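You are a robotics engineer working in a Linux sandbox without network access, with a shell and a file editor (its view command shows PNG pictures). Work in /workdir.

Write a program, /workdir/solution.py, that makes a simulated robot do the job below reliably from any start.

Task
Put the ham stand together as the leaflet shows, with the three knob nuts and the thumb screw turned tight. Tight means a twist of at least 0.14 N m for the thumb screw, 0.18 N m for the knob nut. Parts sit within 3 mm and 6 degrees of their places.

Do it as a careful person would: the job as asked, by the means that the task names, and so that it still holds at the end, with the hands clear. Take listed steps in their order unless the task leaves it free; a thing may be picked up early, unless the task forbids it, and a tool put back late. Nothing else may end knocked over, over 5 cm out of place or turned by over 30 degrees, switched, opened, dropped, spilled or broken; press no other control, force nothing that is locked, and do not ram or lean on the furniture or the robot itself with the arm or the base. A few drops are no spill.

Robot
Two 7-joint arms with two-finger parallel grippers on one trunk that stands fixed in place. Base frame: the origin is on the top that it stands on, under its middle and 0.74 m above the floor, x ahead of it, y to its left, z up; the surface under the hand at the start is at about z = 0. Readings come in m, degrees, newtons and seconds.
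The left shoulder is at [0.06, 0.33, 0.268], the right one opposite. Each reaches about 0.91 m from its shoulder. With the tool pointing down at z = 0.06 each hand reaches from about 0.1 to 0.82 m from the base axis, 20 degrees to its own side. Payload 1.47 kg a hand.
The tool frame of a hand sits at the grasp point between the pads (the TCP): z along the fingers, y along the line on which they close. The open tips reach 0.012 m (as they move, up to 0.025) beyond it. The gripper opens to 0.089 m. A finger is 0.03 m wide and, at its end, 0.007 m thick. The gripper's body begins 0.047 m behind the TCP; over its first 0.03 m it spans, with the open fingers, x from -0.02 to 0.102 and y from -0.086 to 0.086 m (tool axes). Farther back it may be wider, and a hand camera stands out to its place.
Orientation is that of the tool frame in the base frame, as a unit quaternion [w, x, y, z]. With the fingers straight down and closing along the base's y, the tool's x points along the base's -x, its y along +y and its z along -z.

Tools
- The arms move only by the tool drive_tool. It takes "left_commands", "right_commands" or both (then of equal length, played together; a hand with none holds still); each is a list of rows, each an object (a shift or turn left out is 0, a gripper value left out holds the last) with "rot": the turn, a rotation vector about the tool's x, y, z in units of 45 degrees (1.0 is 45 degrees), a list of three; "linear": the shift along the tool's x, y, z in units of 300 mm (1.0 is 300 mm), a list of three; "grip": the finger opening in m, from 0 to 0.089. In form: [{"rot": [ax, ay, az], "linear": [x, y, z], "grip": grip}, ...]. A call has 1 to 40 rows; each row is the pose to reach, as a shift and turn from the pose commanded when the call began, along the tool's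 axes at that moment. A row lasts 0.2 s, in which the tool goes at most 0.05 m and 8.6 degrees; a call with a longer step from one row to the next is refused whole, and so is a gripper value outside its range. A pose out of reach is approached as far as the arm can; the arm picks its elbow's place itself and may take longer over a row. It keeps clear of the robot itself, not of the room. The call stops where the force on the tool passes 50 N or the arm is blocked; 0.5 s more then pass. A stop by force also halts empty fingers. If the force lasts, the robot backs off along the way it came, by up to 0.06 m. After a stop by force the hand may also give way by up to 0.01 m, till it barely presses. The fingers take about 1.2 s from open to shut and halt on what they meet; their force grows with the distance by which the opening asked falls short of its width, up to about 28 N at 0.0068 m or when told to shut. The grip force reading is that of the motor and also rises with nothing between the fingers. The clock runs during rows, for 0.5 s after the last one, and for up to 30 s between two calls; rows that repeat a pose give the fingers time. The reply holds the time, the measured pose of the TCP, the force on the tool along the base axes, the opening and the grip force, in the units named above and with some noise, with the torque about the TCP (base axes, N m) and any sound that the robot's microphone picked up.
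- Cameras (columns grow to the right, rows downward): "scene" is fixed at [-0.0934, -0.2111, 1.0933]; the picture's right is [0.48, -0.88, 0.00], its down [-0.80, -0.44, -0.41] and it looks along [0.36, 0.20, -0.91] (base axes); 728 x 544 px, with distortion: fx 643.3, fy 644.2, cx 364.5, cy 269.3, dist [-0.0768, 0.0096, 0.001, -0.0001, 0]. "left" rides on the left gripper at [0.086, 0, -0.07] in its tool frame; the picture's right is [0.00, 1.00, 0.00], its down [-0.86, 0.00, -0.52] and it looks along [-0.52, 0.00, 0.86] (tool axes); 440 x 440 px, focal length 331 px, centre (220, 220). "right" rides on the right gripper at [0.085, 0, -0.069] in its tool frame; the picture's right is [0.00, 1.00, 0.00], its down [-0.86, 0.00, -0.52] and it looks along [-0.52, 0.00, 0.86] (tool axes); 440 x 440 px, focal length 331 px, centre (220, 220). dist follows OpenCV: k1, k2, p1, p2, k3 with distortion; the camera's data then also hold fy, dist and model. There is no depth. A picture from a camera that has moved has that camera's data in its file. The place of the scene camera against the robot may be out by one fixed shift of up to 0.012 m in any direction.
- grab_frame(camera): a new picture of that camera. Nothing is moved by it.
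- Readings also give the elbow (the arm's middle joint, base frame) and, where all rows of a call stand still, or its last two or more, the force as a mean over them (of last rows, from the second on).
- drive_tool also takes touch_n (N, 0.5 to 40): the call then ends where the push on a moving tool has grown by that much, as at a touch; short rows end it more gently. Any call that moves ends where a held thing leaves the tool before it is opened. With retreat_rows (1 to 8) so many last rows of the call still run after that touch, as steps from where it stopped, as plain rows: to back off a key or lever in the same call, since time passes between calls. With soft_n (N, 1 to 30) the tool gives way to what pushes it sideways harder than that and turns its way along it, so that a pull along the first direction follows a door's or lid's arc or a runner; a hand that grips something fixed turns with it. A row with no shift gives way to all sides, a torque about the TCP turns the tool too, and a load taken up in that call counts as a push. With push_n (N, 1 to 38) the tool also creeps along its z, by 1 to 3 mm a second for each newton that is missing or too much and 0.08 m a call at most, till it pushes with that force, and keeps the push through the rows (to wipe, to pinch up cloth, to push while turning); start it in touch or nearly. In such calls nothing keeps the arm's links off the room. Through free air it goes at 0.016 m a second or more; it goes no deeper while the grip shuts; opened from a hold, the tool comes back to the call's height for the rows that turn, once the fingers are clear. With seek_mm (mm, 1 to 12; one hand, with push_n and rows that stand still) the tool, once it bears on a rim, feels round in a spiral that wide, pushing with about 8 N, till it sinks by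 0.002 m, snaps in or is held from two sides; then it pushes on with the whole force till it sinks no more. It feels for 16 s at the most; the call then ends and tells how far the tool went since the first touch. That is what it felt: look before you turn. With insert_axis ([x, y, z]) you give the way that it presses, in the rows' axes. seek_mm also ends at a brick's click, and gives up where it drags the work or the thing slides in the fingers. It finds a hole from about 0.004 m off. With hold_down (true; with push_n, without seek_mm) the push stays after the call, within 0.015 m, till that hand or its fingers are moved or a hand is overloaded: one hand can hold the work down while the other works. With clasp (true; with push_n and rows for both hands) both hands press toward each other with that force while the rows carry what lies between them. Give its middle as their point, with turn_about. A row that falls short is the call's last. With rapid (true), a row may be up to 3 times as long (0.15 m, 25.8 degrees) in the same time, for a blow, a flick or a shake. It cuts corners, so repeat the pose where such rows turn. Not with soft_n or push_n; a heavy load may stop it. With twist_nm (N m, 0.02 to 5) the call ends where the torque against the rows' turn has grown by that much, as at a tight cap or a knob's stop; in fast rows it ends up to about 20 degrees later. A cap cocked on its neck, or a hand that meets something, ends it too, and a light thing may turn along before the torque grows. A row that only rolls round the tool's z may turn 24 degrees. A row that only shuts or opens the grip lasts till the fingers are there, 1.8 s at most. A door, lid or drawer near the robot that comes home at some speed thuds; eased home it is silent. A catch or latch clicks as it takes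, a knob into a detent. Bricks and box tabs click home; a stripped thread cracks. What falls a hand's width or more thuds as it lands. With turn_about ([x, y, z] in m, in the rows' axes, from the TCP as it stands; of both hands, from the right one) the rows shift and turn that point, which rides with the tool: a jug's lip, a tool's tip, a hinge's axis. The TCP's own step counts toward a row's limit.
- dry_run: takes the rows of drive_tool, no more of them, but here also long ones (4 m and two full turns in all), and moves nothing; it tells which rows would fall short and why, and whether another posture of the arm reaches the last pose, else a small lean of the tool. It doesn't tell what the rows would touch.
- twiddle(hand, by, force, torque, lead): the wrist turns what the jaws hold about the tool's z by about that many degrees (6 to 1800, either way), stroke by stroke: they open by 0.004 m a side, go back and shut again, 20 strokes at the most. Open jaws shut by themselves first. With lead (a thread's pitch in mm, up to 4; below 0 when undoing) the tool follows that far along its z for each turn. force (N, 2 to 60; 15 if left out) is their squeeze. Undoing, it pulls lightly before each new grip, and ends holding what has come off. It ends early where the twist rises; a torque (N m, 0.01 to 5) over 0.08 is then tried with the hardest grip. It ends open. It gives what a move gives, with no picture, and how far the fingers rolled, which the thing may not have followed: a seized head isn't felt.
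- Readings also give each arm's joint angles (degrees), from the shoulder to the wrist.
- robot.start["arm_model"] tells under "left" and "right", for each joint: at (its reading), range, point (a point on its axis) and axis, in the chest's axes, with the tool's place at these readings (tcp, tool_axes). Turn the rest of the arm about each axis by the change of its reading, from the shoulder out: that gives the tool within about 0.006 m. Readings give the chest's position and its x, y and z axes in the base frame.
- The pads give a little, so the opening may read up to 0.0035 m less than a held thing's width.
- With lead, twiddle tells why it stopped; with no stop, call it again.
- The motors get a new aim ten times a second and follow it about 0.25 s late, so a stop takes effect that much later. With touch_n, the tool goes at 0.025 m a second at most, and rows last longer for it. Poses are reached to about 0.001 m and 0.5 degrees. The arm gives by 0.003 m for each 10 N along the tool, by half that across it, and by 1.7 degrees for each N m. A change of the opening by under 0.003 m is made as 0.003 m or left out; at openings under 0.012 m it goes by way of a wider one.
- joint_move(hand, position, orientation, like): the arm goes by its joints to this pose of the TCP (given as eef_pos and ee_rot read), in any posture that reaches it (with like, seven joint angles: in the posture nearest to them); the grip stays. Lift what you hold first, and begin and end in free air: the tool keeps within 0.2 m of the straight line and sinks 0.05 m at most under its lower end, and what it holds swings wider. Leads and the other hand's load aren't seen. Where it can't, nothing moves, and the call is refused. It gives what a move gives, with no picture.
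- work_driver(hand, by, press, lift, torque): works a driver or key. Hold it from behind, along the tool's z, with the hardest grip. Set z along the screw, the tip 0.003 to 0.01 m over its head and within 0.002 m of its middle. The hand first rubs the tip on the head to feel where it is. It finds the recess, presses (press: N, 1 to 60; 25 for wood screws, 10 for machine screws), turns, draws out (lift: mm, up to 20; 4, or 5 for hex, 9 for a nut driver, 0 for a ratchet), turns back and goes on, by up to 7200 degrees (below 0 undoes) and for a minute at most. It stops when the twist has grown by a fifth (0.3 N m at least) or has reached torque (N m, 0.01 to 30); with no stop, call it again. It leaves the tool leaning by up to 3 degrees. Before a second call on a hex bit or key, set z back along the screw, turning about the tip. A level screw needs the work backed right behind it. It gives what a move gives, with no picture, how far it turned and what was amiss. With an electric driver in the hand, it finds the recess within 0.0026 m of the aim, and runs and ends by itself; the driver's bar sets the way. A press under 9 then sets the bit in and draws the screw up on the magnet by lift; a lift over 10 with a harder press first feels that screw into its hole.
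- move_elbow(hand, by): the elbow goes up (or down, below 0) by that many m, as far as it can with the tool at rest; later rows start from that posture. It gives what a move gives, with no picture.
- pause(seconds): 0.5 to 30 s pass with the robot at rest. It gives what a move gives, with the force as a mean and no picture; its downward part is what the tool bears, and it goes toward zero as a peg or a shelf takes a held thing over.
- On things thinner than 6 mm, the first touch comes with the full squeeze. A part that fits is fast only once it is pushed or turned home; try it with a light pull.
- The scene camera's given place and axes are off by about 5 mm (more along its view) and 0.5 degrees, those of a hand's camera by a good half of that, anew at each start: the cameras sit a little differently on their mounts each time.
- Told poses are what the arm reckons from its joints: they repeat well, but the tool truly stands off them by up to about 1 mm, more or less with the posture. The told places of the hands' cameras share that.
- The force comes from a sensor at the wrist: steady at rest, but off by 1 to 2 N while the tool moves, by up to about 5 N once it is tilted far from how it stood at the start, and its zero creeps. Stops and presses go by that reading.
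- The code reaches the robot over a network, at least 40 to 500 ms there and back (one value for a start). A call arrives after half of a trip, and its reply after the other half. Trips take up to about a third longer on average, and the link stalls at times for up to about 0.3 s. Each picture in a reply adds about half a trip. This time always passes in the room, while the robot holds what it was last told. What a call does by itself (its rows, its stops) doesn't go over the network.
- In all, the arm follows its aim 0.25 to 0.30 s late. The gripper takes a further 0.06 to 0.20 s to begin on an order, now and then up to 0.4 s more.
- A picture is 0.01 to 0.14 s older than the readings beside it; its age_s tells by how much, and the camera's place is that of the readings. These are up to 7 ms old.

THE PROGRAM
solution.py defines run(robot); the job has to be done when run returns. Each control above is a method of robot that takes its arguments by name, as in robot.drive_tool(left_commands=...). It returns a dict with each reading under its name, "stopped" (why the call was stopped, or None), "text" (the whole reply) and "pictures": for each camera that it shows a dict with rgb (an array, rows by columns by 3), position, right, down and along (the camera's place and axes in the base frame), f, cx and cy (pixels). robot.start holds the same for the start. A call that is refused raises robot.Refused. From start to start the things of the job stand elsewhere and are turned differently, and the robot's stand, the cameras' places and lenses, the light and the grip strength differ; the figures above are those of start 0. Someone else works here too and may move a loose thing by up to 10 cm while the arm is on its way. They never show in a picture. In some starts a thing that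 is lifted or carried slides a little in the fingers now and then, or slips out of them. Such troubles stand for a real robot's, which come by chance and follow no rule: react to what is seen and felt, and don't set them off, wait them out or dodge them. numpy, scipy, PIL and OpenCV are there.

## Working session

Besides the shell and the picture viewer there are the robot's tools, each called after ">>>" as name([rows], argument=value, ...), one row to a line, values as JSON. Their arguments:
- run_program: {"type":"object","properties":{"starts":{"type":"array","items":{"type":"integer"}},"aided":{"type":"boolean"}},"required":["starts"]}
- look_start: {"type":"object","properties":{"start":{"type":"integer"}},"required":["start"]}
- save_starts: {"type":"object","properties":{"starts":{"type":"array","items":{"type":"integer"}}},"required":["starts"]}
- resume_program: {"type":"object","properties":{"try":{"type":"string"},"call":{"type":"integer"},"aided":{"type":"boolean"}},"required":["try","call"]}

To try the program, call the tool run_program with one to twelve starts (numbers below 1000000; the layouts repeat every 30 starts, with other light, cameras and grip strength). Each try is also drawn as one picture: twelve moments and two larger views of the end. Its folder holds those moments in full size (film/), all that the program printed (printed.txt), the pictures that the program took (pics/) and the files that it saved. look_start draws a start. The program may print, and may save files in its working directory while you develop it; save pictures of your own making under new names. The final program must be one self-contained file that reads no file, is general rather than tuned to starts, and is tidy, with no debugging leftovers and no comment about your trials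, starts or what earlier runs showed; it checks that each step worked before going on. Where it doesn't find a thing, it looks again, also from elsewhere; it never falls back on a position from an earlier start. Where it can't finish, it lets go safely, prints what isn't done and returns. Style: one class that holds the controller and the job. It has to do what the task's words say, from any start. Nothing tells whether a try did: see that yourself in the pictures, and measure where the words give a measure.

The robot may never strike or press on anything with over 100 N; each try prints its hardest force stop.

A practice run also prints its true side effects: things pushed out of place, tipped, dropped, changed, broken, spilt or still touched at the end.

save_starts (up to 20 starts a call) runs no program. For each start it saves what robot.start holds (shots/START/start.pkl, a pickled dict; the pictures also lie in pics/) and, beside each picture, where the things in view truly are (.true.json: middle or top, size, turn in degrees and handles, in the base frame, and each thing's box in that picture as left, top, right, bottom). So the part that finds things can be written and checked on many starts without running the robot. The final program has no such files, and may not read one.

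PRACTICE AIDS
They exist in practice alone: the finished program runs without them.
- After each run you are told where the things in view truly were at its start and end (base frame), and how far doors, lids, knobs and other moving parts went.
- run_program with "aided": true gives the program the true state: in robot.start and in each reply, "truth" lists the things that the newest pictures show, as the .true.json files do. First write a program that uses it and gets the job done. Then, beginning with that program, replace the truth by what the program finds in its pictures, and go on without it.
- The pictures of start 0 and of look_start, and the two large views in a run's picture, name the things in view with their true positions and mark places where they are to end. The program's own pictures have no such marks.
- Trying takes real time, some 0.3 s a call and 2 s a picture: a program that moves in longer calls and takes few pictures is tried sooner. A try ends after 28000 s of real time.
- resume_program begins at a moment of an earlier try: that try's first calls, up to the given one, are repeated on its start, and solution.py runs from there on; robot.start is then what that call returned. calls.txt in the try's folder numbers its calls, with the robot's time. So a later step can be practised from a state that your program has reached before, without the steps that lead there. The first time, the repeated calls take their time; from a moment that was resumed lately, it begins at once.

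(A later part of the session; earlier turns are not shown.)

```bash
cd /workdir; sed -n 1,420p src/e_job.py
```

```text
# ---------------------------------------------------------------------------------------- the job

def leaflet_step(name, kind, on, seat, entry, twist=0.0):
    """The part sits at seat in the frame of what it is on, entry below where the two first meet. A knob has a least twist."""
    return Record(name=name, kind=kind, on=on, seat=shift(*np.array(seat) * MM), entry=entry * MM, twist=twist)


STEPS = (leaflet_step("column", "column", "board", (-135, 0, 26), 17),
         leaflet_step("first knob nut", "nut", "board", (*STUDS[0], 31), 12, 0.2),
         leaflet_step("second knob nut", "nut", "board", (*STUDS[1], 31), 12, 0.2),
         leaflet_step("cradle block", "block", "board", (90, 0, 26), 32),
         leaflet_step("third knob nut", "nut", "board", (*STUDS[2], 46), 12, 0.2),
         leaflet_step("swivel cradle", "cradle", "cradle block", (45, 0, 2), 18),
         leaflet_step("square arm", "arm", "column", (0, 0, 5), 80),
         leaflet_step("hoop", "hoop", "square arm", (0, 0, 99), 26),
         leaflet_step("thumb screw", "screw", "hoop", (0, 0, 98), 16, 0.16),
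         leaflet_step("drip dish", "dish", "board", (-45, 0, 20), 6))
RACK = {"arm": shift(-0.05, 0, 0.004) @ turn(z=90), "hoop": shift(0.035, 0, 0.006) @ turn(z=90)}
SEARCH_ORDER = ("column", "hoop", "block", "dish", "cradle", "arm", "screw", "nut")
OUTLOOKS = ((0.42, (-60, -25, 10, 45)), (0.32, (-80, -40, 0, 40, 80)), (0.5, (-45, -10, 25, 60)))  # reach, bearings
PITCH = 1.25 * MM
NOTCH = 7.5  # degrees between the poses of a turning stroke
HOVER = 0.08  # how far back from a grip the hand first looks at the part
LIFT = 0.05
SQUEEZE = 0.011  # by how much the opening asked for falls short of a gripped width
PLAY = 4.5  # degrees by which the square arm can turn in the column, either way
MARGIN = 0.002  # the room that plans keep round the hand, as long as there are such plans
TRIES = 16


def destination(poses, rise, stroke=0, watched=None):
    """Poses that would all do for a part, with the room wanted above them and for turning it on to the next ones.

    watched is a point that the hand's camera has to see from there.
    """
    return Record(poses=np.array(poses), rise=rise, stroke=stroke, watched=watched)


class HamStand:
    """Finds the parts and mounts them in the leaflet's order. One hand works while the other is parked."""

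    def __init__(self, robot):
        self.robot, self.state = robot, robot.start
        chest = np.array(self.state["chest position"])
        self.arms = {hand: arm_from(self.state["arm_model"][hand], chest) for hand in HANDS}
        self.cameras = {hand: Record(mount=inverse(self.tool(hand)) @ picture_pose(self.state["pictures"][hand]), error=EYE)
                        for hand in HANDS}
        self.own = [thing_at("pole", EYE)] + [thing_at("mount", shift(*arm.shoulder[:2])) for arm in self.arms.values()]
        self.aside = {hand: shift(*arm.shoulder[:2]) @ turn(z=140 * np.sign(arm.shoulder[1])) for hand, arm in self.arms.items()}
        self.fixtures, self.loose, self.mounted, self.done = [], [], {}, set()
        self.hand, self.held, self.outline = "right", None, None
        self.balked, self.margin = [], MARGIN

    # ------------------------------------------------------------------------------ what is where

    def things(self, *but):
        """Everything but what the hand holds."""
        everything = [*self.own, *self.fixtures, *self.mounted.values(), *self.loose]
        return [thing for thing in everything if all(thing is not one for one in (self.held, *but))]

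    def parked(self, hand):
        """The other arm, as it stands while this hand works."""
        return [thing_at("limb", pose) for other, pose in self.aside.items() if other != hand]

    def parts(self, kind):
        return [part for part in self.loose if part.kind == kind]

    def note(self, thing, pose):
        """Notes a thing's new pose; what is mounted goes along with the board."""
        change = pose @ inverse(thing.pose)
        for one in self.mounted.values() if thing.kind == "board" else [thing]:
            one.pose = change @ one.pose

    def seat(self, step):
        return self.mounted[step.on].pose @ step.seat

    def seats(self, step):
        """The poses in which the step's part sits right, in the tightening sense."""
        ways = [turn(z=-yaw) for yaw in range(0, 360, 15)] if step.twist else SHAPES[step.kind].twins
        return destination(self.seat(step) @ ways, step.entry + LIFT, 2 if step.twist else 0, self.seat(step)[:, 3])

    def assume(self, step, height=0.0):
        """Notes a step's part as being so far over its seat; a knob keeps its turn."""
        part, seat = self.mounted[step.name], self.seat(step)
        part.pose = seat @ shift(z=height) @ turn(z=heading(inverse(seat) @ part.pose) if step.twist else 0)

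    # ------------------------------------------------------------------------------------- moving

    def tool(self, hand=None):
        hand = hand or self.hand
        w, x, y, z = self.state[hand + "_ee_rot"]
        return frame(Rotation.from_quat([x, y, z, w]).as_matrix().T, self.state[hand + "_eef_pos"])

    def reading(self, name):
        return np.array(self.state[f"{self.hand}_{name}"])

    def call(self, control, **arguments):
        """Runs one of the robot's controls, and keeps track of what the hand holds."""
        self.state = getattr(self.robot, control)(**arguments)
        if self.held:
            self.note(self.held, self.tool() @ inverse(self.held.grip.pose))
            if self.reading("width") < self.held.grip.width - 0.007 or "left the tool" in (self.state["stopped"] or ""):
                part, self.held = self.held, None
                part.lost = True
                raise RuntimeError(f"the {part.kind} slipped out of the fingers")

    def drive(self, poses, openings=(), **options):
        """Leads the working hand through these poses, a row each. Tells why it stopped early, if it did."""
        base, waiting = self.tool(), list(itertools.zip_longest(poses, openings))
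        while waiting:
            rows = []
            for pose, opening in itertools.takewhile(lambda row: apart(base, row[0])[1] < 172, waiting[:40]):
                change = inverse(base) @ pose
                rows.append({"rot": (rotation_vector(change) / 45).tolist(), "linear": (change[:3, 3] / 0.3).tolist()})
                if opening is not None:
                    rows[-1]["grip"] = float(opening)
            self.call("drive_tool", **{self.hand + "_commands": rows}, **options)
            if self.state["stopped"]:
                return self.state["stopped"]
            base, waiting = waiting[len(rows) - 1][0], waiting[len(rows):]
        return None

    def go(self, poses, goal, opening=None):
        """Moves through free air towards a goal. A hand that falls short goes back a little, and shuns that goal."""
        way = [self.tool(), *poses]
        stopped = self.drive([*poses, poses[-1]], [opening])
        gaps = [np.dot(apart(self.tool(), pose), (1, 0.002)) for pose in way]
        if stopped or gaps[-1] > 0.012:
            self.balked.append((self.hand, goal))
            back = way[np.argmin(gaps)::-1][:4]
            self.drive(line(self.tool(), back[0]) + back[1:])
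            raise RuntimeError(f"the {self.hand} hand fell short of a pose: {stopped or 'out of reach'}")

    def move(self, pose, stride=0.03):
        self.go(line(self.tool(), pose, stride), pose)

    def feel(self, pose, force, stride=0.005):
        """Goes slowly and straight to a pose. Tells whether it touched something on the way."""
        return bool(self.drive(line(self.tool(), pose, stride) + [pose], touch_n=force))

    def fingers(self, opening):
        self.drive([self.tool()], [opening])

    def balls(self, opening=None):
        """The balls that cover the working hand and what it holds."""
        width = round(float(self.reading("width")), 3)
        balls = np.vstack([hand_balls(one, one) for one in {width, opening or width}])
        if self.held:
            edges = self.held.shape.edges[:, :3]
            points = moved(inverse(self.held.grip.pose), edges[::max(1, len(edges) // 60)])
            balls = np.vstack([balls, np.c_[points, np.full(len(points), 0.003)]])
        return balls

    def repose(self, pose):
        """Goes by the joints to a pose, into the elbow-up posture that all planning takes for granted, if the robot can."""
        x, y, z, w = Rotation.from_matrix(pose[:3, :3]).as_quat().tolist()
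        with contextlib.suppress(self.robot.Refused):
            self.call("joint_move", hand=self.hand, position=pose[:3, 3].tolist(), orientation=[w, x, y, z],
                      like=postures(self.arms[self.hand], pose[None])[0][0].tolist())

    def travel(self, goal, opening=None):
        """Goes to a pose round all that is in the way, and raises the elbow again wherever it has strayed."""
        arm, things = self.arms[self.hand], self.things() + self.parked(self.hand)
        rows = route(arm, self.tool(), goal, self.balls(opening), things, 0.0 if self.balked else 0.006)
        if not rows:
            self.balked.append((self.hand, goal))
            raise RuntimeError(f"there is no free way for the {self.hand} hand")
        for leg in np.array_split(rows, math.ceil(len(rows) / 18)):
            self.go(leg, goal, opening)
            change = np.linspace(self.reading("joint angles"), postures(arm, leg[-1:])[0][0], 7)
            if abs(change[0, 2]) > 25 and clearance(arm, change, self.balls(), things).min() > 0.012:
                self.repose(leg[-1])

    def outlook(self, reach, bearing):
        """The pose from which the hand sees the table round its shoulder; a bearing above 0 is outward."""
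        shoulder = self.arms[self.hand].shoulder
        eye = shift(*shoulder[:2], 0.55) @ turn(z=bearing * np.sign(shoulder[1])) @ shift(reach)
        return eye @ turn(z=180) @ turn(y=23) @ DOWN @ shift(*-self.cameras[self.hand].mount[:3, 3])

    def park(self):
        self.travel(self.aside[self.hand] @ shift(0.55, 0, 0.35) @ turn(z=180) @ DOWN)

    def take_turn(self, hand):
        if hand != self.hand:
            self.park()
            self.hand = hand

    def unfold(self):
        """Leaves the right arm parked, and the left one over the table."""
        self.repose(self.outlook(0.42, 45))
        self.take_turn("left")
        self.repose(self.outlook(0.42, -25))

    # ------------------------------------------------------------------------------------ looking

    def look(self):
        picture = self.robot.grab_frame(camera=self.hand)["pictures"][self.hand]
        view = new_view(picture, self.cameras[self.hand], self.reading("eef_pos"), float(self.reading("width")))
        if self.held:
            view.riders.append(thing_at(self.held.kind, view.tool @ inverse(self.held.grip.pose)))
        return view

    def survey(self):
        """Finds everything on the table anew, and looks again from elsewhere while something is missing."""
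        views = []
        for reach, bearings in OUTLOOKS:
            for hand in sorted(HANDS, key=lambda one: one != self.hand):
                order = bearings if hand == self.hand else bearings[::-1]
                self.take_turn(hand)
                for bearing in order:
                    self.travel(self.outlook(reach, bearing), WIDEST)
                    views.append(self.look())
            if self.take_stock(views):
                return
        if "board" not in self.mounted or self.mounted["board"].lost:
            raise RuntimeError("the board is not to be seen")

    def take_stock(self, views):
        """Lists what these views show. Tells whether nothing is missing."""
        by_camera = [[view for view in views if view.camera is camera] for camera in self.cameras.values()]
        uncalibrated = [own for own in by_camera if own[0].camera.error is EYE]
        for own in by_camera:
            own[0].camera.table = table_light(own)
        self.outline = table_outline(table_map(views))
        self.fixtures, self.loose = [], []
        found = searched("board", views, self.own, self.outline)
        if not found:
            return False
        board = self.mounted.setdefault("board", found)
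        self.note(board, found.pose)
        for kind in ("leaflet", "tray", "rack"):
            self.fixtures += filter(None, [searched(kind, views, self.things(), self.outline)])
        for own in uncalibrated:
            calibrate(own, [board, *self.fixtures])
        wanted = [step.kind for step in STEPS if step.name not in self.mounted]
        self.loose = [part for part in self.racked(views) if part.kind in wanted]
        for kind in SEARCH_ORDER:
            for _ in range(wanted.count(kind) - len(self.parts(kind))):
                found = searched(kind, views, self.things(), self.outline)
                if not found and len(views) > 2 * len(OUTLOOKS[0][1]):
                    found = searched(kind, views, self.things(), self.outline, [])
                self.loose += filter(None, [found])
        for own in uncalibrated:
            calibrate(own, [board, *self.fixtures, *self.loose])
        for thing in [board, *self.fixtures, *self.loose]:
            fit = fitted(thing, views, self.things(), spread(3, 3, 1, 0.3, 0.3, 2))
            self.note(thing, settled(fit, self.things(thing), 0.003 if thing.kind in GRIPS else 1.0))
            thing.lost = False
        return len(self.loose) == len(wanted) and len(self.fixtures) == 3

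    def racked(self, views):
        """The parts that stand in the rack, whichever way round it is."""
        ways = [[]]
        for rack, flip in itertools.product([thing for thing in self.fixtures if thing.kind == "rack"], (0, 180)):
            guesses = [thing_at(kind, rack.pose @ turn(z=flip) @ slot, sunk=0.03) for kind, slot in RACK.items()]
            fits = [fitted(guess, views, self.things(), spread(3, 3, 1, 0.5, 0.5, 2)) for guess in guesses]
            ways.append([fit for fit in fits if fit.support > 0.6])
        return max(ways, key=lambda fits: sum(fit.support for fit in fits))

    def sighted(self, thing, views, unsure, wider, pivot=None):
        """The thing's pose in these views if they show it about where it should be, else None.

        A pose farther off, within wider, is believed only if it fits clearly better.
        """
        near, far = (fitted(thing, views, self.things(), one, pivot) for one in (unsure, wider))
        fit = far if far.support > max(near.support + 0.06, 0.6) else near
        return fit.pose if fit.support > 0.5 and fit.length > 40 else None

    def resight(self, thing, views, unsure, wider):
        pose = self.sighted(thing, views, unsure, wider)
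        if pose is None:
            thing.lost = True
            raise RuntimeError(f"the {thing.kind} is not where it was")
        self.note(thing, pose)

    def sight_turn(self, part, views, yaws):
        """Notes the part as turned by the one of these angles that fits the views best."""
        turned = [thing_at(part.kind, part.pose @ turn(z=yaw)) for yaw in yaws]
        unsure = spread(0.5, 0.5, 1, 0.3, 0.3, (yaws[1] - yaws[0]) / 3)
        part.pose = max(turned, key=lambda one: fitted(one, views, self.things(part), unsure).support).pose

    def sight_held(self, view):
        """Notes how the held part sits in the fingers. One that isn't seen there is put back where it came from."""
        part, rider = self.held, view.riders[1]
        pivot = view.tool @ shift(*moved(inverse(part.grip.pose), part.grip.point))
        pose = self.sighted(rider, [view], spread(0.7, 0.3, 0.4, 0.3, 0.5, 0.4), spread(4, 0.5, 4, 0.7, 7, 0.7), pivot)
        if pose is None:
            self.put_back()
            raise RuntimeError(f"the {part.kind} is not seen in the fingers")
        rider.pose, part.grip.pose = pose, inverse(pose) @ view.tool
        part.pose = self.tool() @ inverse(part.grip.pose)

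    def sight_seat(self, step, views):
        """Notes where the board is, and the part that takes this step's one."""
        board, bearer = self.mounted["board"], self.mounted[step.on]
        unsure = spread(1.5, 1.5, 0.2, 0.03, 0.03, 0.5)
        if fitted(board, views, self.things(), unsure).length > 250:
            self.resight(board, views, unsure, spread(8, 8, 0.2, 0.03, 0.03, 3))
        if bearer is not board:
            pose = self.sighted(bearer, views, spread(0.7, 0.7, 0.2, 0.5, 0.5, 2), spread(1.5, 1.5, 0.5, 1.5, 1.5, 5))
            bearer.pose = bearer.pose if pose is None else pose

    def vantage(self, point, height, views=()):
        """A view down on a point from about this height, and from another side than these views; None if there is none."""
        poses = np.array([shift(*point) @ turn(z=yaw) @ DOWN @ shift(slant * height - 0.086, 0, 0.07 - height)
                          for yaw in range(0, 360, 20) for slant in (0.45, 0.8)])
        dislike = [3 * hidden(point[None] + (0, 0, 0.03), eye, self.things())[0]
                   + sum(4 * math.exp(-np.linalg.norm(eye - view.told[:3, 3]) / 0.08) for view in views)
                   for eye in (poses @ self.cameras[self.hand].mount)[:, :3, 3]]
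        costs = {hand: self.access(hand, poses, self.balls(), self.things()) + dislike + (hand != self.hand)
                 for hand in ([self.hand] if self.held else HANDS)}
        hand = min(costs, key=lambda one: costs[one].min())
        if not np.isfinite(costs[hand].min()):
            return None
        self.take_turn(hand)
        self.travel(poses[costs[hand].argmin()], None if self.held else WIDEST)
        return self.look()

    def find(self, thing):
        """Finds a thing that isn't where it was: from round about that place, else by a new survey."""
        spot, views = moved(thing.pose, thing.shape.middle) * (1, 1, 0), []
        along, guesses = (self.mounted.values(), None) if thing.kind == "board" else ([thing], [thing.pose])
        for height in (0.27, 0.42):
            for _ in range(3):
                views += filter(None, [self.vantage(spot, height + thing.shape.radius / 2, views)])
            found = views and searched(thing.kind, views, self.things(*along), self.outline, guesses)
            if found:
                self.note(thing, found.pose)
                thing.sunk *= math.dist(moved(thing.pose, thing.shape.middle)[:2], spot[:2]) < 0.01
                thing.lost = False
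                return
        if self.held:
            self.put_back()
        self.survey()

    # ----------------------------------------------------------------------------------- planning

    def dare_more(self):
        self.balked, self.margin = [], max(self.margin - MARGIN, -2 * MARGIN)

    def at_a_loss(self, trouble):
        """Ends this go, and lets the next one plan with less caution."""
        self.dare_more()
        raise RuntimeError(trouble)

    def access(self, hand, poses, balls, things, back=0.0, rise=0.0):
        """What it costs a hand to work at each pose, with room to back off along the tool and to rise."""
        costs, things = np.zeros(len(poses)), things + self.parked(hand)
        stops = [poses, *[shift(z=up) @ poses for up in np.arange(rise, 0.005, -0.02)],
                 *[poses @ shift(z=-behind) for behind in np.arange(back, 0.005, -0.03)]]
        for tools in stops:
            for pose in [pose for one, pose in self.balked if one == hand]:
                alike = np.einsum("nij,ij->n", tools[:, :3, :3], pose[:3, :3]) > 2.5
                costs[alike & (np.linalg.norm(tools[:, :3, 3] - pose[:3, 3], axis=1) < 0.025)] = np.inf
            live = np.isfinite(costs)
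            if live.any():
                costs[live] = np.maximum(costs[live], effort(self.arms[hand], tools[live], balls, things, self.margin))
        return costs

    def handling(self, hand, part, place, grips, most_lean):
        """The cost of each grip on the part at each pose of a place, and the wrist's roll there."""
        tools = place.poses[:, None] @ np.array([grip.pose for grip in grips])
        widths = np.broadcast_to([grip.width for grip in grips], tools.shape[:2])
        costs, rolls = np.where(lean(tools) < most_lean, lean(tools) / 30, np.inf), np.zeros(tools.shape[:2])
        if place.watched is not None:
            sights = inverse(tools @ self.cameras[hand].mount) @ place.watched
            costs[np.abs(sights[..., :2]).max(2) > 0.6 * sights[..., 2]] = np.inf
        for width in np.unique(widths[np.isfinite(costs)]):
            some, balls = np.isfinite(costs) & (widths == width), hand_balls(width, opening_for(width))
            costs[some] += self.access(hand, tools[some], balls, self.things(part), HOVER, place.rise)
            rolls[some] = postures(self.arms[hand], tools[some])[0][:, 6]
        return np.max([np.roll(costs, -k, 0) for k in range(place.stroke + 1)], 0), rolls

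    def takings(self, hand, part, pose, place, most_lean):
        """The best grips with which a hand can take the part at a pose for this place, with their costs and rolls."""
        grips = [grip for grip in grips_of(part.kind) if abs((pose @ grip.pose)[2, 1]) < 0.7
                 and max(lean(pose @ grip.pose), lean(place.poses @ grip.pose).min()) < most_lean]
        if not grips:
            return []
        costs, rolls = self.handling(hand, part, destination([pose], part.sunk + LIFT), grips, most_lean)
        costs = costs[0] + [grip.dislike + 4 * abs((pose @ grip.pose)[2, 1]) for grip in grips]
        costs += np.abs(rolls[0] - self.state[hand + "_joint angles"][6]) / 800 + 0.2 * (hand != self.hand)
        order = np.argsort(costs + [lean(place.poses @ grip.pose).min() / 30 for grip in grips])
        return [(grips[k], costs[k], rolls[0, k]) for k in order[:max(6, 600 // len(place.poses))] if np.isfinite(costs[k])]

    def plans(self, part, place, pose=None):
        """The ways to bring the part to a place with one grip, the best first: from a pose, or from where it is."""
        for most_lean in (8, 33, 70):
            found = []
            for hand in HANDS:
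                if pose is None and part is self.held:
                    takings = [(part.grip, 0.0, self.reading("joint angles")[6])] * (hand == self.hand)
                else:
                    takings = self.takings(hand, part, part.pose if pose is None else pose, place, most_lean)
                if takings:
                    grips, first_costs, first_rolls = zip(*takings)
                    costs, rolls = self.handling(hand, part, place, grips, most_lean)
                    costs += first_costs + np.abs(rolls - first_rolls) / 800
                    found += [Record(cost=row.min(), hand=hand, grip=grips[row.argmin()], way=k, pose=place.poses[k])
                              for k, row in enumerate(costs) if np.isfinite(row.min())]
            if found:
                return sorted(found, key=lambda plan: plan.cost)
        return []

    def free_spots(self, part, towards, reserved):
        """Spots of the table with room for the part, in easy reach of the shoulders nearest to it and to a point."""
        spots = np.array(list(itertools.product(np.arange(0.1, 0.7, 0.03), np.arange(-0.7, 0.7, 0.03), [0.0])))
        room = [cv2.pointPolygonTest(self.outline.astype(np.float32), (x, y), True) - 0.05 for x, y, _ in spots]
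        room = np.min([room, *[box_distance(thing, spots) for thing in self.things(part) + reserved]], 0) - part.shape.radius
        costs = np.where(room > 0.012, 0.3 * np.exp(-np.abs(room) / 0.05), np.inf)
        for point in (part.pose[:3, 3], towards):
            shoulder = min((arm.shoulder for arm in self.arms.values()), key=lambda one: np.linalg.norm(one - point))
            costs += 9 * (np.linalg.norm(spots[:, :2] - shoulder[:2], axis=1) - 0.47) ** 2
            costs += 0.1 * np.linalg.norm(spots - point, axis=1)
        chosen = []
        while np.isfinite(costs.min()) and len(chosen) < 5:
            chosen.append(spots[costs.argmin()])
            costs[np.linalg.norm(spots - chosen[-1], axis=1) < 0.08] = np.inf
        return chosen
```

```bash
cd /workdir; sed -n 421,821p src/e_job.py
```

```text
    def layings(self, part, towards, *reserved):
        """Plans that set the part down on a free spot of the table, the more upright ones first."""
        spots = self.free_spots(part, towards, list(reserved))
        for rest in sorted(part.shape.rests, key=lambda one: -one[2, 2]) if spots else ():
            ways = {tuple(np.round(way[2, :3], 2)): way for way in rest @ part.shape.twins}.values()
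            poses = [shift(*spot) @ turn(z=yaw) @ way for spot in spots for yaw in range(0, 360, 30) for way in ways]
            yield from self.plans(part, destination(poses, LIFT))[:12:3]

    def detour(self, part, step):
        """A plan that sets the part down on the table where it can be gripped better; None if no hand can lift it."""
        second_best = None
        for plan in self.layings(part, self.seat(step)[:3, 3]):
            if self.plans(part, self.seats(step), plan.pose):
                return plan
            second_best = second_best or plan
        if second_best:
            self.dare_more()
        return second_best

    def way_out(self, part):
        """The level shift, best across the part's narrow side, that gives it most room and brings it into easy reach."""
        def room(step):
            return min(depth_outside(thing.shape.planes, moved(inverse(thing.pose), points + step)).min()
                       for thing in self.things(part))

        def worth(step):
            spot = middle[:2] + step[:2]
            reach = min(abs(math.dist(spot, arm.shoulder[:2]) - 0.47) for arm in self.arms.values())
            edge = cv2.pointPolygonTest(self.outline.astype(np.float32), spot.tolist(), True) - part.shape.radius
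            return min(room(step), 0.04) + min(edge, 0.05) - 0.3 * reach - 0.3 * np.ptp(points @ unit(step))

        middle, points = moved(part.pose, part.shape.middle), moved(part.pose, part.shape.edges[:, :3])
        points = points[points[:, 2] > points[:, 2].min() + 0.006]
        steps = [step for step in level(circle(140, sides=16), 0)
                 if min(room(share * step) for share in (0.25, 0.5, 0.75, 1)) > min(room(0.0), 0.0) - 0.002]
        if not steps:
            raise RuntimeError(f"the {part.kind} is hemmed in")
        return max(steps, key=worth)

    def arc(self, step, seat, things):
        """The hand and the upright poses, in the tightening sense, with which the knob at this seat is best turned."""
        grip = GRIPS[step.kind][0]
        lowest = shift(*moved(seat, grip.point)) @ DOWN @ shift(z=0.005 - finger_reach(grip.width))
        poses = np.array([swung(lowest, seat[:3, 3], -yaw) for yaw in np.arange(0, 360, NOTCH)])
        arcs = []
        for hand in HANDS:
            costs = self.access(hand, poses, hand_balls(grip.width, grip.width + 0.012), things, rise=LIFT)
            start, length = longest_run(np.where(costs < 1.2, costs, np.inf), 22)
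            arcs.append((min(length, 13) + 4 * (hand == self.hand and length > 8), hand, np.roll(poses, -start, 0)[:length]))
        return max(arcs, key=lambda arc: arc[0])[1:]

    def in_way(self, pose):
        """The things that the board would meet on its way to this pose."""
        board = self.mounted["board"]
        rim = np.vstack([moved(one, board.shape.edges[:, :3]) for one in between(board.pose, pose, 8)])
        return [thing for thing in self.things(*self.mounted.values())
                if depth_outside(thing.shape.planes, moved(inverse(thing.pose), rim)).min() < 0.008]

    def workable(self, pose, stroke, cleared=()):
        """Whether, with the board at this pose, each knob that is left could be turned in strokes of so many degrees."""
        stand = {"board": thing_at("board", pose)}
        around = self.things(*self.mounted.values(), *self.parts("column"), *cleared)
        for step in STEPS:
            seat = stand[step.on].pose @ step.seat
            if step.twist and step.name not in self.done:
                if NOTCH * (len(self.arc(step, seat, [*around, *stand.values()])[1]) - 1) < stroke:
                    return False
            stand[step.name] = thing_at(step.kind, seat)
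        return True

    def better_place(self):
        """The nearest pose along the board's own length where all knobs are well within reach; None if there is none."""
        for way in sorted(np.linspace(-0.2, 0.2, 41), key=abs):
            pose = self.mounted["board"].pose @ shift(way)
            blocking = self.in_way(pose)
            if all(thing.kind in GRIPS for thing in blocking):
                if all(self.workable(pose @ shift(slack), 60, blocking) for slack in (0, -0.01, 0.01)):
                    return pose
        return None

    # ----------------------------------------------------------------------------------- handling

    def grasp(self, part, plan):
        """Closes the fingers on the part, looking at it from farther off and from close by on the way."""
        self.take_turn(plan.hand)
        grip, planned = plan.grip, part.pose @ plan.grip.pose
        self.travel(planned @ shift(z=-HOVER), opening_for(grip.width))
        for unsure in (2.0, 1.0):
            self.resight(part, [self.look()], spread(unsure, unsure, 0.15, 0.1, 0.1, 1.5 * unsure), spread(5, 5, 3, 5, 5, 8))
            if apart(planned, part.pose @ grip.pose)[0] > 0.008:
                raise RuntimeError(f"the {part.kind} lies otherwise than was planned for")
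            self.move(part.pose @ grip.pose @ shift(z=-0.035))
        if not self.feel(part.pose @ grip.pose, 6):
            self.fingers(max(0.0, grip.width - SQUEEZE))
            if -0.005 < self.reading("width") - grip.width < 0.004:
                part.grip, part.home, self.held = squared_up(grip, inverse(part.pose) @ self.tool()), part.pose, part
                return
            self.fingers(opening_for(grip.width))
        part.lost = True
        self.balked.append((self.hand, planned))
        self.move(planned @ shift(z=-HOVER))
        raise RuntimeError(f"the fingers did not get hold of the {part.kind}")

    def pick(self, part, plan):
        """Grips the part and lifts it; out of a socket by feel."""
        self.grasp(part, plan)
        clear = shift(z=part.sunk + LIFT) @ self.tool()
        if part.sunk and self.feel(shift(z=part.sunk) @ self.tool(), 12):
            part.lost = True
            self.release()
            raise RuntimeError(f"the {part.kind} is stuck")
        self.move(clear, 0.015)

    def release(self):
        """Opens the fingers a little and draws the hand back."""
        part, self.held = self.held, None
        self.fingers(min(part.grip.width + 0.012, WIDEST))
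        self.move(self.tool() @ shift(z=-HOVER), 0.02)

    def put_down(self, pose):
        """Sets the held part down on the table."""
        self.travel(shift(z=LIFT) @ pose @ self.held.grip.pose)
        self.sight_held(self.look())
        target = pose @ self.held.grip.pose
        self.move(shift(z=0.006) @ target)
        self.feel(shift(z=-0.006) @ target, 2.5, 0.001)
        self.held.sunk = 0.0
        self.release()

    def put_back(self):
        """Lowers the held part by touch to where it came from, and lets go. It has to be found anew."""
        part = self.held
        self.travel(shift(z=part.sunk + LIFT) @ part.home @ part.grip.pose)
        self.feel(shift(z=-0.003) @ part.home @ part.grip.pose, 3)
        part.lost = True
        self.release()

    def drag(self, part):
        """Draws a part that no grip fits out of its corner, or tips it over, with the shut fingertips on its top."""
        step = self.way_out(part)
        top = shift(*moved(part.pose, part.shape.middle)[:2], moved(part.pose, part.shape.corners)[:, 2].max())
        poses = np.array([top @ turn(z=yaw) @ turn(y=slant) @ DOWN @ shift(z=-finger_reach(0.0))
                          for yaw in range(0, 360, 20) for slant in (0, 20, 40)])
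        costs = {hand: lean(poses) / 30 + sum(self.access(hand, tools, hand_balls(0.0, 0.0), self.things(part), rise=LIFT)
                                              for tools in (poses, shift(*step) @ poses)) for hand in HANDS}
        hand = min(costs, key=lambda one: costs[one].min())
        if not np.isfinite(costs[hand].min()):
            raise RuntimeError(f"no hand can reach the {part.kind}")
        pose = poses[costs[hand].argmin()]
        self.take_turn(hand)
        self.travel(shift(z=0.02) @ pose, 0.0)
        part.lost = True
        self.feel(shift(z=0.004 - top[2, 3]) @ pose, 3)
        self.drive(line(self.tool(), shift(*step) @ self.tool(), 0.005), push_n=5)
        self.move(shift(*step) @ shift(z=LIFT) @ pose)

    def make_room(self):
        """If a knob would be out of easy reach, clears the way and slides the board by its long stud and its pin."""
        board = self.mounted["board"]
        pose = None if self.workable(board.pose, 45) else self.better_place()
        if pose is None:
            return
        for part in self.in_way(pose):
            plan = next(self.layings(part, part.pose[:3, 3], thing_at("board", pose)), None)
            self.pick(part, plan or self.at_a_loss(f"no hand can move the {part.kind} out of the board's way"))
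            self.put_down(plan.pose)
        plans = self.plans(board, destination([pose], 0.0)) or self.at_a_loss("no hand can slide the board")
        self.grasp(board, plans[0])
        self.drive(line(self.tool(), shift(*(pose - board.pose)[:3, 3]) @ self.tool(), 0.005), touch_n=25)
        self.release()
        self.resight(board, [self.look()], spread(2, 2, 0.2, 0.03, 0.03, 2), spread(5, 5, 0.2, 0.03, 0.03, 6))

    def above(self, step):
        """How far the held part is above its seat."""
        middle = self.held.shape.middle
        return moved(inverse(self.seat(step)) @ self.held.pose, middle)[2] - middle[2]

    def set_in(self, step, way):
        """Brings the held part over its seat, lines it up by eye, and lowers it by touch."""
        def target(height):
            return shift(z=height) @ self.seats(step).poses[way] @ self.held.grip.pose

        views = []
        for height, lead in ((step.entry + LIFT, self.travel), (step.entry + 0.008, self.move)):
            lead(target(height))
            views.append(self.look())
            self.sight_held(views[-1])
            self.sight_seat(step, views)
        self.move(target(step.entry + 0.003))
        for height, stride in ((step.entry - 0.005, 0.0012), (0.004, 0.005), (-0.004, 0.0012)):
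            if height < self.above(step) and self.feel(target(height), 4 if step.twist else 6, stride):
                break
        enough = step.entry - 0.003 if step.twist else min(0.0025, step.entry / 4)
        if self.above(step) > enough:
            self.drive([self.tool()] * 3, push_n=10, seek_mm=3, insert_axis=(-self.tool()[2, :3]).tolist())
        if self.above(step) > enough:
            self.move(shift(z=step.entry + 0.02 - self.above(step)) @ self.tool())
            self.balked.append((self.hand, target(0.0)))
            raise RuntimeError(f"the {step.name} did not go in")
        if step.twist:
            self.drive([swung(self.tool(), self.held.pose[:3, 3], -yaw) for yaw in range(5, 31, 5)], push_n=3)

    # ------------------------------------------------------------------------------------ turning

    def strokes(self, arc, width):
        """Turns the knob on by quick strokes, most of a turn in all. Tells whether its twist rose."""
        marks = [*arc[:-1:3], arc[-1]]
        poses, openings = marks + marks[::-1], [width - SQUEEZE] * len(marks) + [width + 0.008] * len(marks)
        count = 40 // len(poses)
        return bool(self.drive(poses * count, openings * count, twist_nm=0.22))

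    def rewind(self, arc, width):
        self.fingers(width + 0.008)
        self.move(arc[0])

    def tighten(self, step, arc, width):
        """Turns the knob on in small steps, till it is well tight or the fingers slip. Tells whether it is tight."""
        self.rewind(arc, width)
        idle, twists, most = self.reading("torque")[2], [0.0] * 3, 0.0
        self.fingers(width - SQUEEZE)
        for count in range(3 * min(len(arc) - 1, 8)):
            self.drive([self.tool() @ turn(z=NOTCH / 3)] * 2)
            twists.append(self.reading("torque")[2] - idle)
            twist = np.mean(twists[-3:])
            most = max(most, twist)
            if most > step.twist + 0.09 or (most > step.twist and twist < most - 0.06) or (count > 7 and max(twists) < 0.07):
                break
        return most > step.twist

    def turn_home(self, step, arc, width):
        """Runs the knob down its thread and tightens it. Tells whether it got tight, and then still holds it."""
        for left in range(math.ceil(1.3 * step.entry / PITCH), 0, -1):
            if self.strokes(arc, width) or left == 1:
                if self.tighten(step, arc, width):
                    return True
                self.rewind(arc, width)
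        return False

    def straighten(self, bearer):
        """Turns a part that the gripped screw has dragged along back to the middle of its play. Tells whether it is there."""
        for _ in range(5):
            views = [self.look()]
            self.sight_turn(bearer, views, range(-12, 13, 6))
            pose = self.sighted(bearer, views, spread(0.7, 0.7, 0.3, 0.5, 0.5, 3), spread(2, 2, 0.5, 1.5, 1.5, 5))
            if pose is None:
                break
            bearer.pose, off = pose, heading(inverse(self.mounted["board"].pose) @ pose)
            if abs(off) < 2:
                return True
            beyond = off - np.clip(off, -PLAY, PLAY)
            self.drive([self.tool() @ turn(z=roll) for roll in (*np.linspace(0, off + beyond, 8), off, off)])
        return False

    def screw_down(self, step):
        """Turns the knob of this step till it is tight, with the hand that has more room for it."""
        knob, width = self.mounted[step.name], GRIPS[step.kind][0].width
        hand, arc = self.arc(step, self.seat(step), self.things(knob))
        if len(arc) < 5:
            self.at_a_loss(f"no hand has room to turn the {step.name}")
        self.take_turn(hand)
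        self.travel(shift(z=LIFT) @ arc[0], width + 0.012)
        before = self.seat(step)
        self.sight_seat(step, [self.look()])
        arc = shift(*(self.seat(step) - before)[:3, 3]) @ arc
        self.move(shift(z=step.entry + 0.016) @ arc[0])
        tight = not self.feel(arc[0], 6) and self.turn_home(step, arc, width)
        self.assume(step, 0.0 if tight else step.entry / 3)
        square = tight and (step.on == "board" or self.straighten(self.mounted[step.on]))
        self.fingers(width + 0.012)
        self.move(shift(z=LIFT) @ self.tool(), 0.02)
        if not square:
            raise RuntimeError(f"the {step.on} does not stand square" if tight else f"the {step.name} does not get tight")

    # -------------------------------------------------------------------------------------- steps

    def enlist(self, step, part, height):
        """Counts a loose part as this step's; a knob stands so high over its seat."""
        self.loose = [other for other in self.loose if other is not part]
        self.mounted[step.name], part.lost = part, False
        self.assume(step, height if step.twist else 0.0)

    def fetch(self, step):
        """Brings a part into this step's seat, or else to where it can be gripped better."""
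        if not self.parts(step.kind):
            self.survey()
        seat = self.seat(step)[:3, 3]
        parts = [self.held] if self.held else sorted(self.parts(step.kind), key=lambda one: math.dist(one.pose[:3, 3], seat))
        if not parts:
            raise RuntimeError(f"no {step.kind} is to be seen")
        direct = [(plan, part) for part in parts for plan in self.plans(part, self.seats(step))[:1]]
        plan, part = min(direct, key=lambda pair: pair[0].cost) if direct else (self.detour(parts[0], step), parts[0])
        if not plan:
            if self.margin > -2 * MARGIN:
                self.at_a_loss(f"no grip fits the {part.kind}")
            if self.held:
                self.put_back()
            else:
                self.drag(part)
            self.margin = MARGIN
            return
        if not self.held:
            self.pick(part, plan)
        if not direct:
            self.put_down(plan.pose)
            return
        self.set_in(step, plan.way)
        self.enlist(step, part, self.above(step))
        self.release()
        if not self.seated(step, [self.look()]):
            self.balked.append((plan.hand, plan.pose @ plan.grip.pose))
            raise RuntimeError(f"the {step.name} does not sit right")

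    def sits(self, step, views, slack):
        """Whether these views show the step's part square to its seat, and at most so far above it."""
        self.sight_seat(step, views)
        part = self.mounted[step.name]
        if step.twist:
            self.sight_turn(part, views, range(0, 60, 12))
        pose = self.sighted(part, views, spread(0.7, 0.7, 1, 0.7, 0.7, 3), spread(3, 3, 5, 5, 5, 6))
        if pose is None:
            return False
        part.pose, off = pose, inverse(self.seat(step)) @ pose
        angle = apart(turn(z=heading(off)) if step.twist else EYE, off)[1]
        return math.hypot(*off[:2, 3]) < 0.0026 and -0.003 < off[2, 3] < slack and angle < 5

    def check(self, step, views, slack):
        """Looks from up to three sides till it is sure that the step's part sits right. Tells whether it does."""
        least = 1 if step.twist and views else 2
        while not (len(views) >= least and self.sits(step, views, slack)):
            view = len(views) < 3 and self.vantage(self.seat(step)[:3, 3], 0.22, views)
            if not view:
                return False
            views.append(view)
        return True

    def seated(self, step, views):
        """Whether the step's part is in its seat, tight or not. If it isn't, it counts as loose and has to be found."""
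        if self.check(step, views, step.entry + 0.002 if step.twist else 0.002):
            return True
        part = self.mounted.pop(step.name)
        part.sunk, part.lost = step.entry, True
        self.loose.append(part)
        return False

    def get_ready(self, step):
        """Finds what has gone astray, which may have dropped into this step's seat, and makes room for the work."""
        if "board" not in self.mounted:
            self.survey()
        if self.held and self.held.kind != step.kind:
            self.put_back()
        if self.mounted["board"].lost:
            self.find(self.mounted["board"])
        for part in self.parts(step.kind):
            if part.lost and step.name not in self.mounted and math.dist(part.pose[:2, 3], self.seat(step)[:2, 3]) < 0.03:
                self.enlist(step, part, 0.7 * step.entry)
        if step.name in self.mounted:
            self.seated(step, [])
        while lost := [part for part in self.loose if part.lost]:
            self.find(lost[0])
        if not self.held and "cradle block" not in self.mounted:
            self.make_room()

    def advance(self, step):
        """One go at a step, from however things stand. Tells whether the step is done."""
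        self.get_ready(step)
        if step.name not in self.mounted:
            self.fetch(step)
        if step.name not in self.mounted:
            return False
        if step.twist:
            self.screw_down(step)
            if not self.check(step, [self.look()], 0.003):
                raise RuntimeError(f"the {step.name} is tight but not down on its seat")
        self.done.add(step.name)
        return True

    def mount(self, step):
        self.balked, self.margin = [], MARGIN
        for _ in range(TRIES):
            try:
                if self.advance(step):
                    return True
            except (RuntimeError, self.robot.Refused) as trouble:
                print(f"{step.name}: {trouble}")
        return False

    def work(self):
        left = STEPS
        try:
            self.unfold()
            left = list(itertools.dropwhile(self.mount, STEPS))
            if self.held:
                self.put_back()
            self.park()
        except (RuntimeError, self.robot.Refused) as trouble:
            print(trouble)
        print("Not done: " + ", ".join(step.name for step in left) if left else "The ham stand is put together.")


def run(robot):
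    HamStand(robot).work()
```

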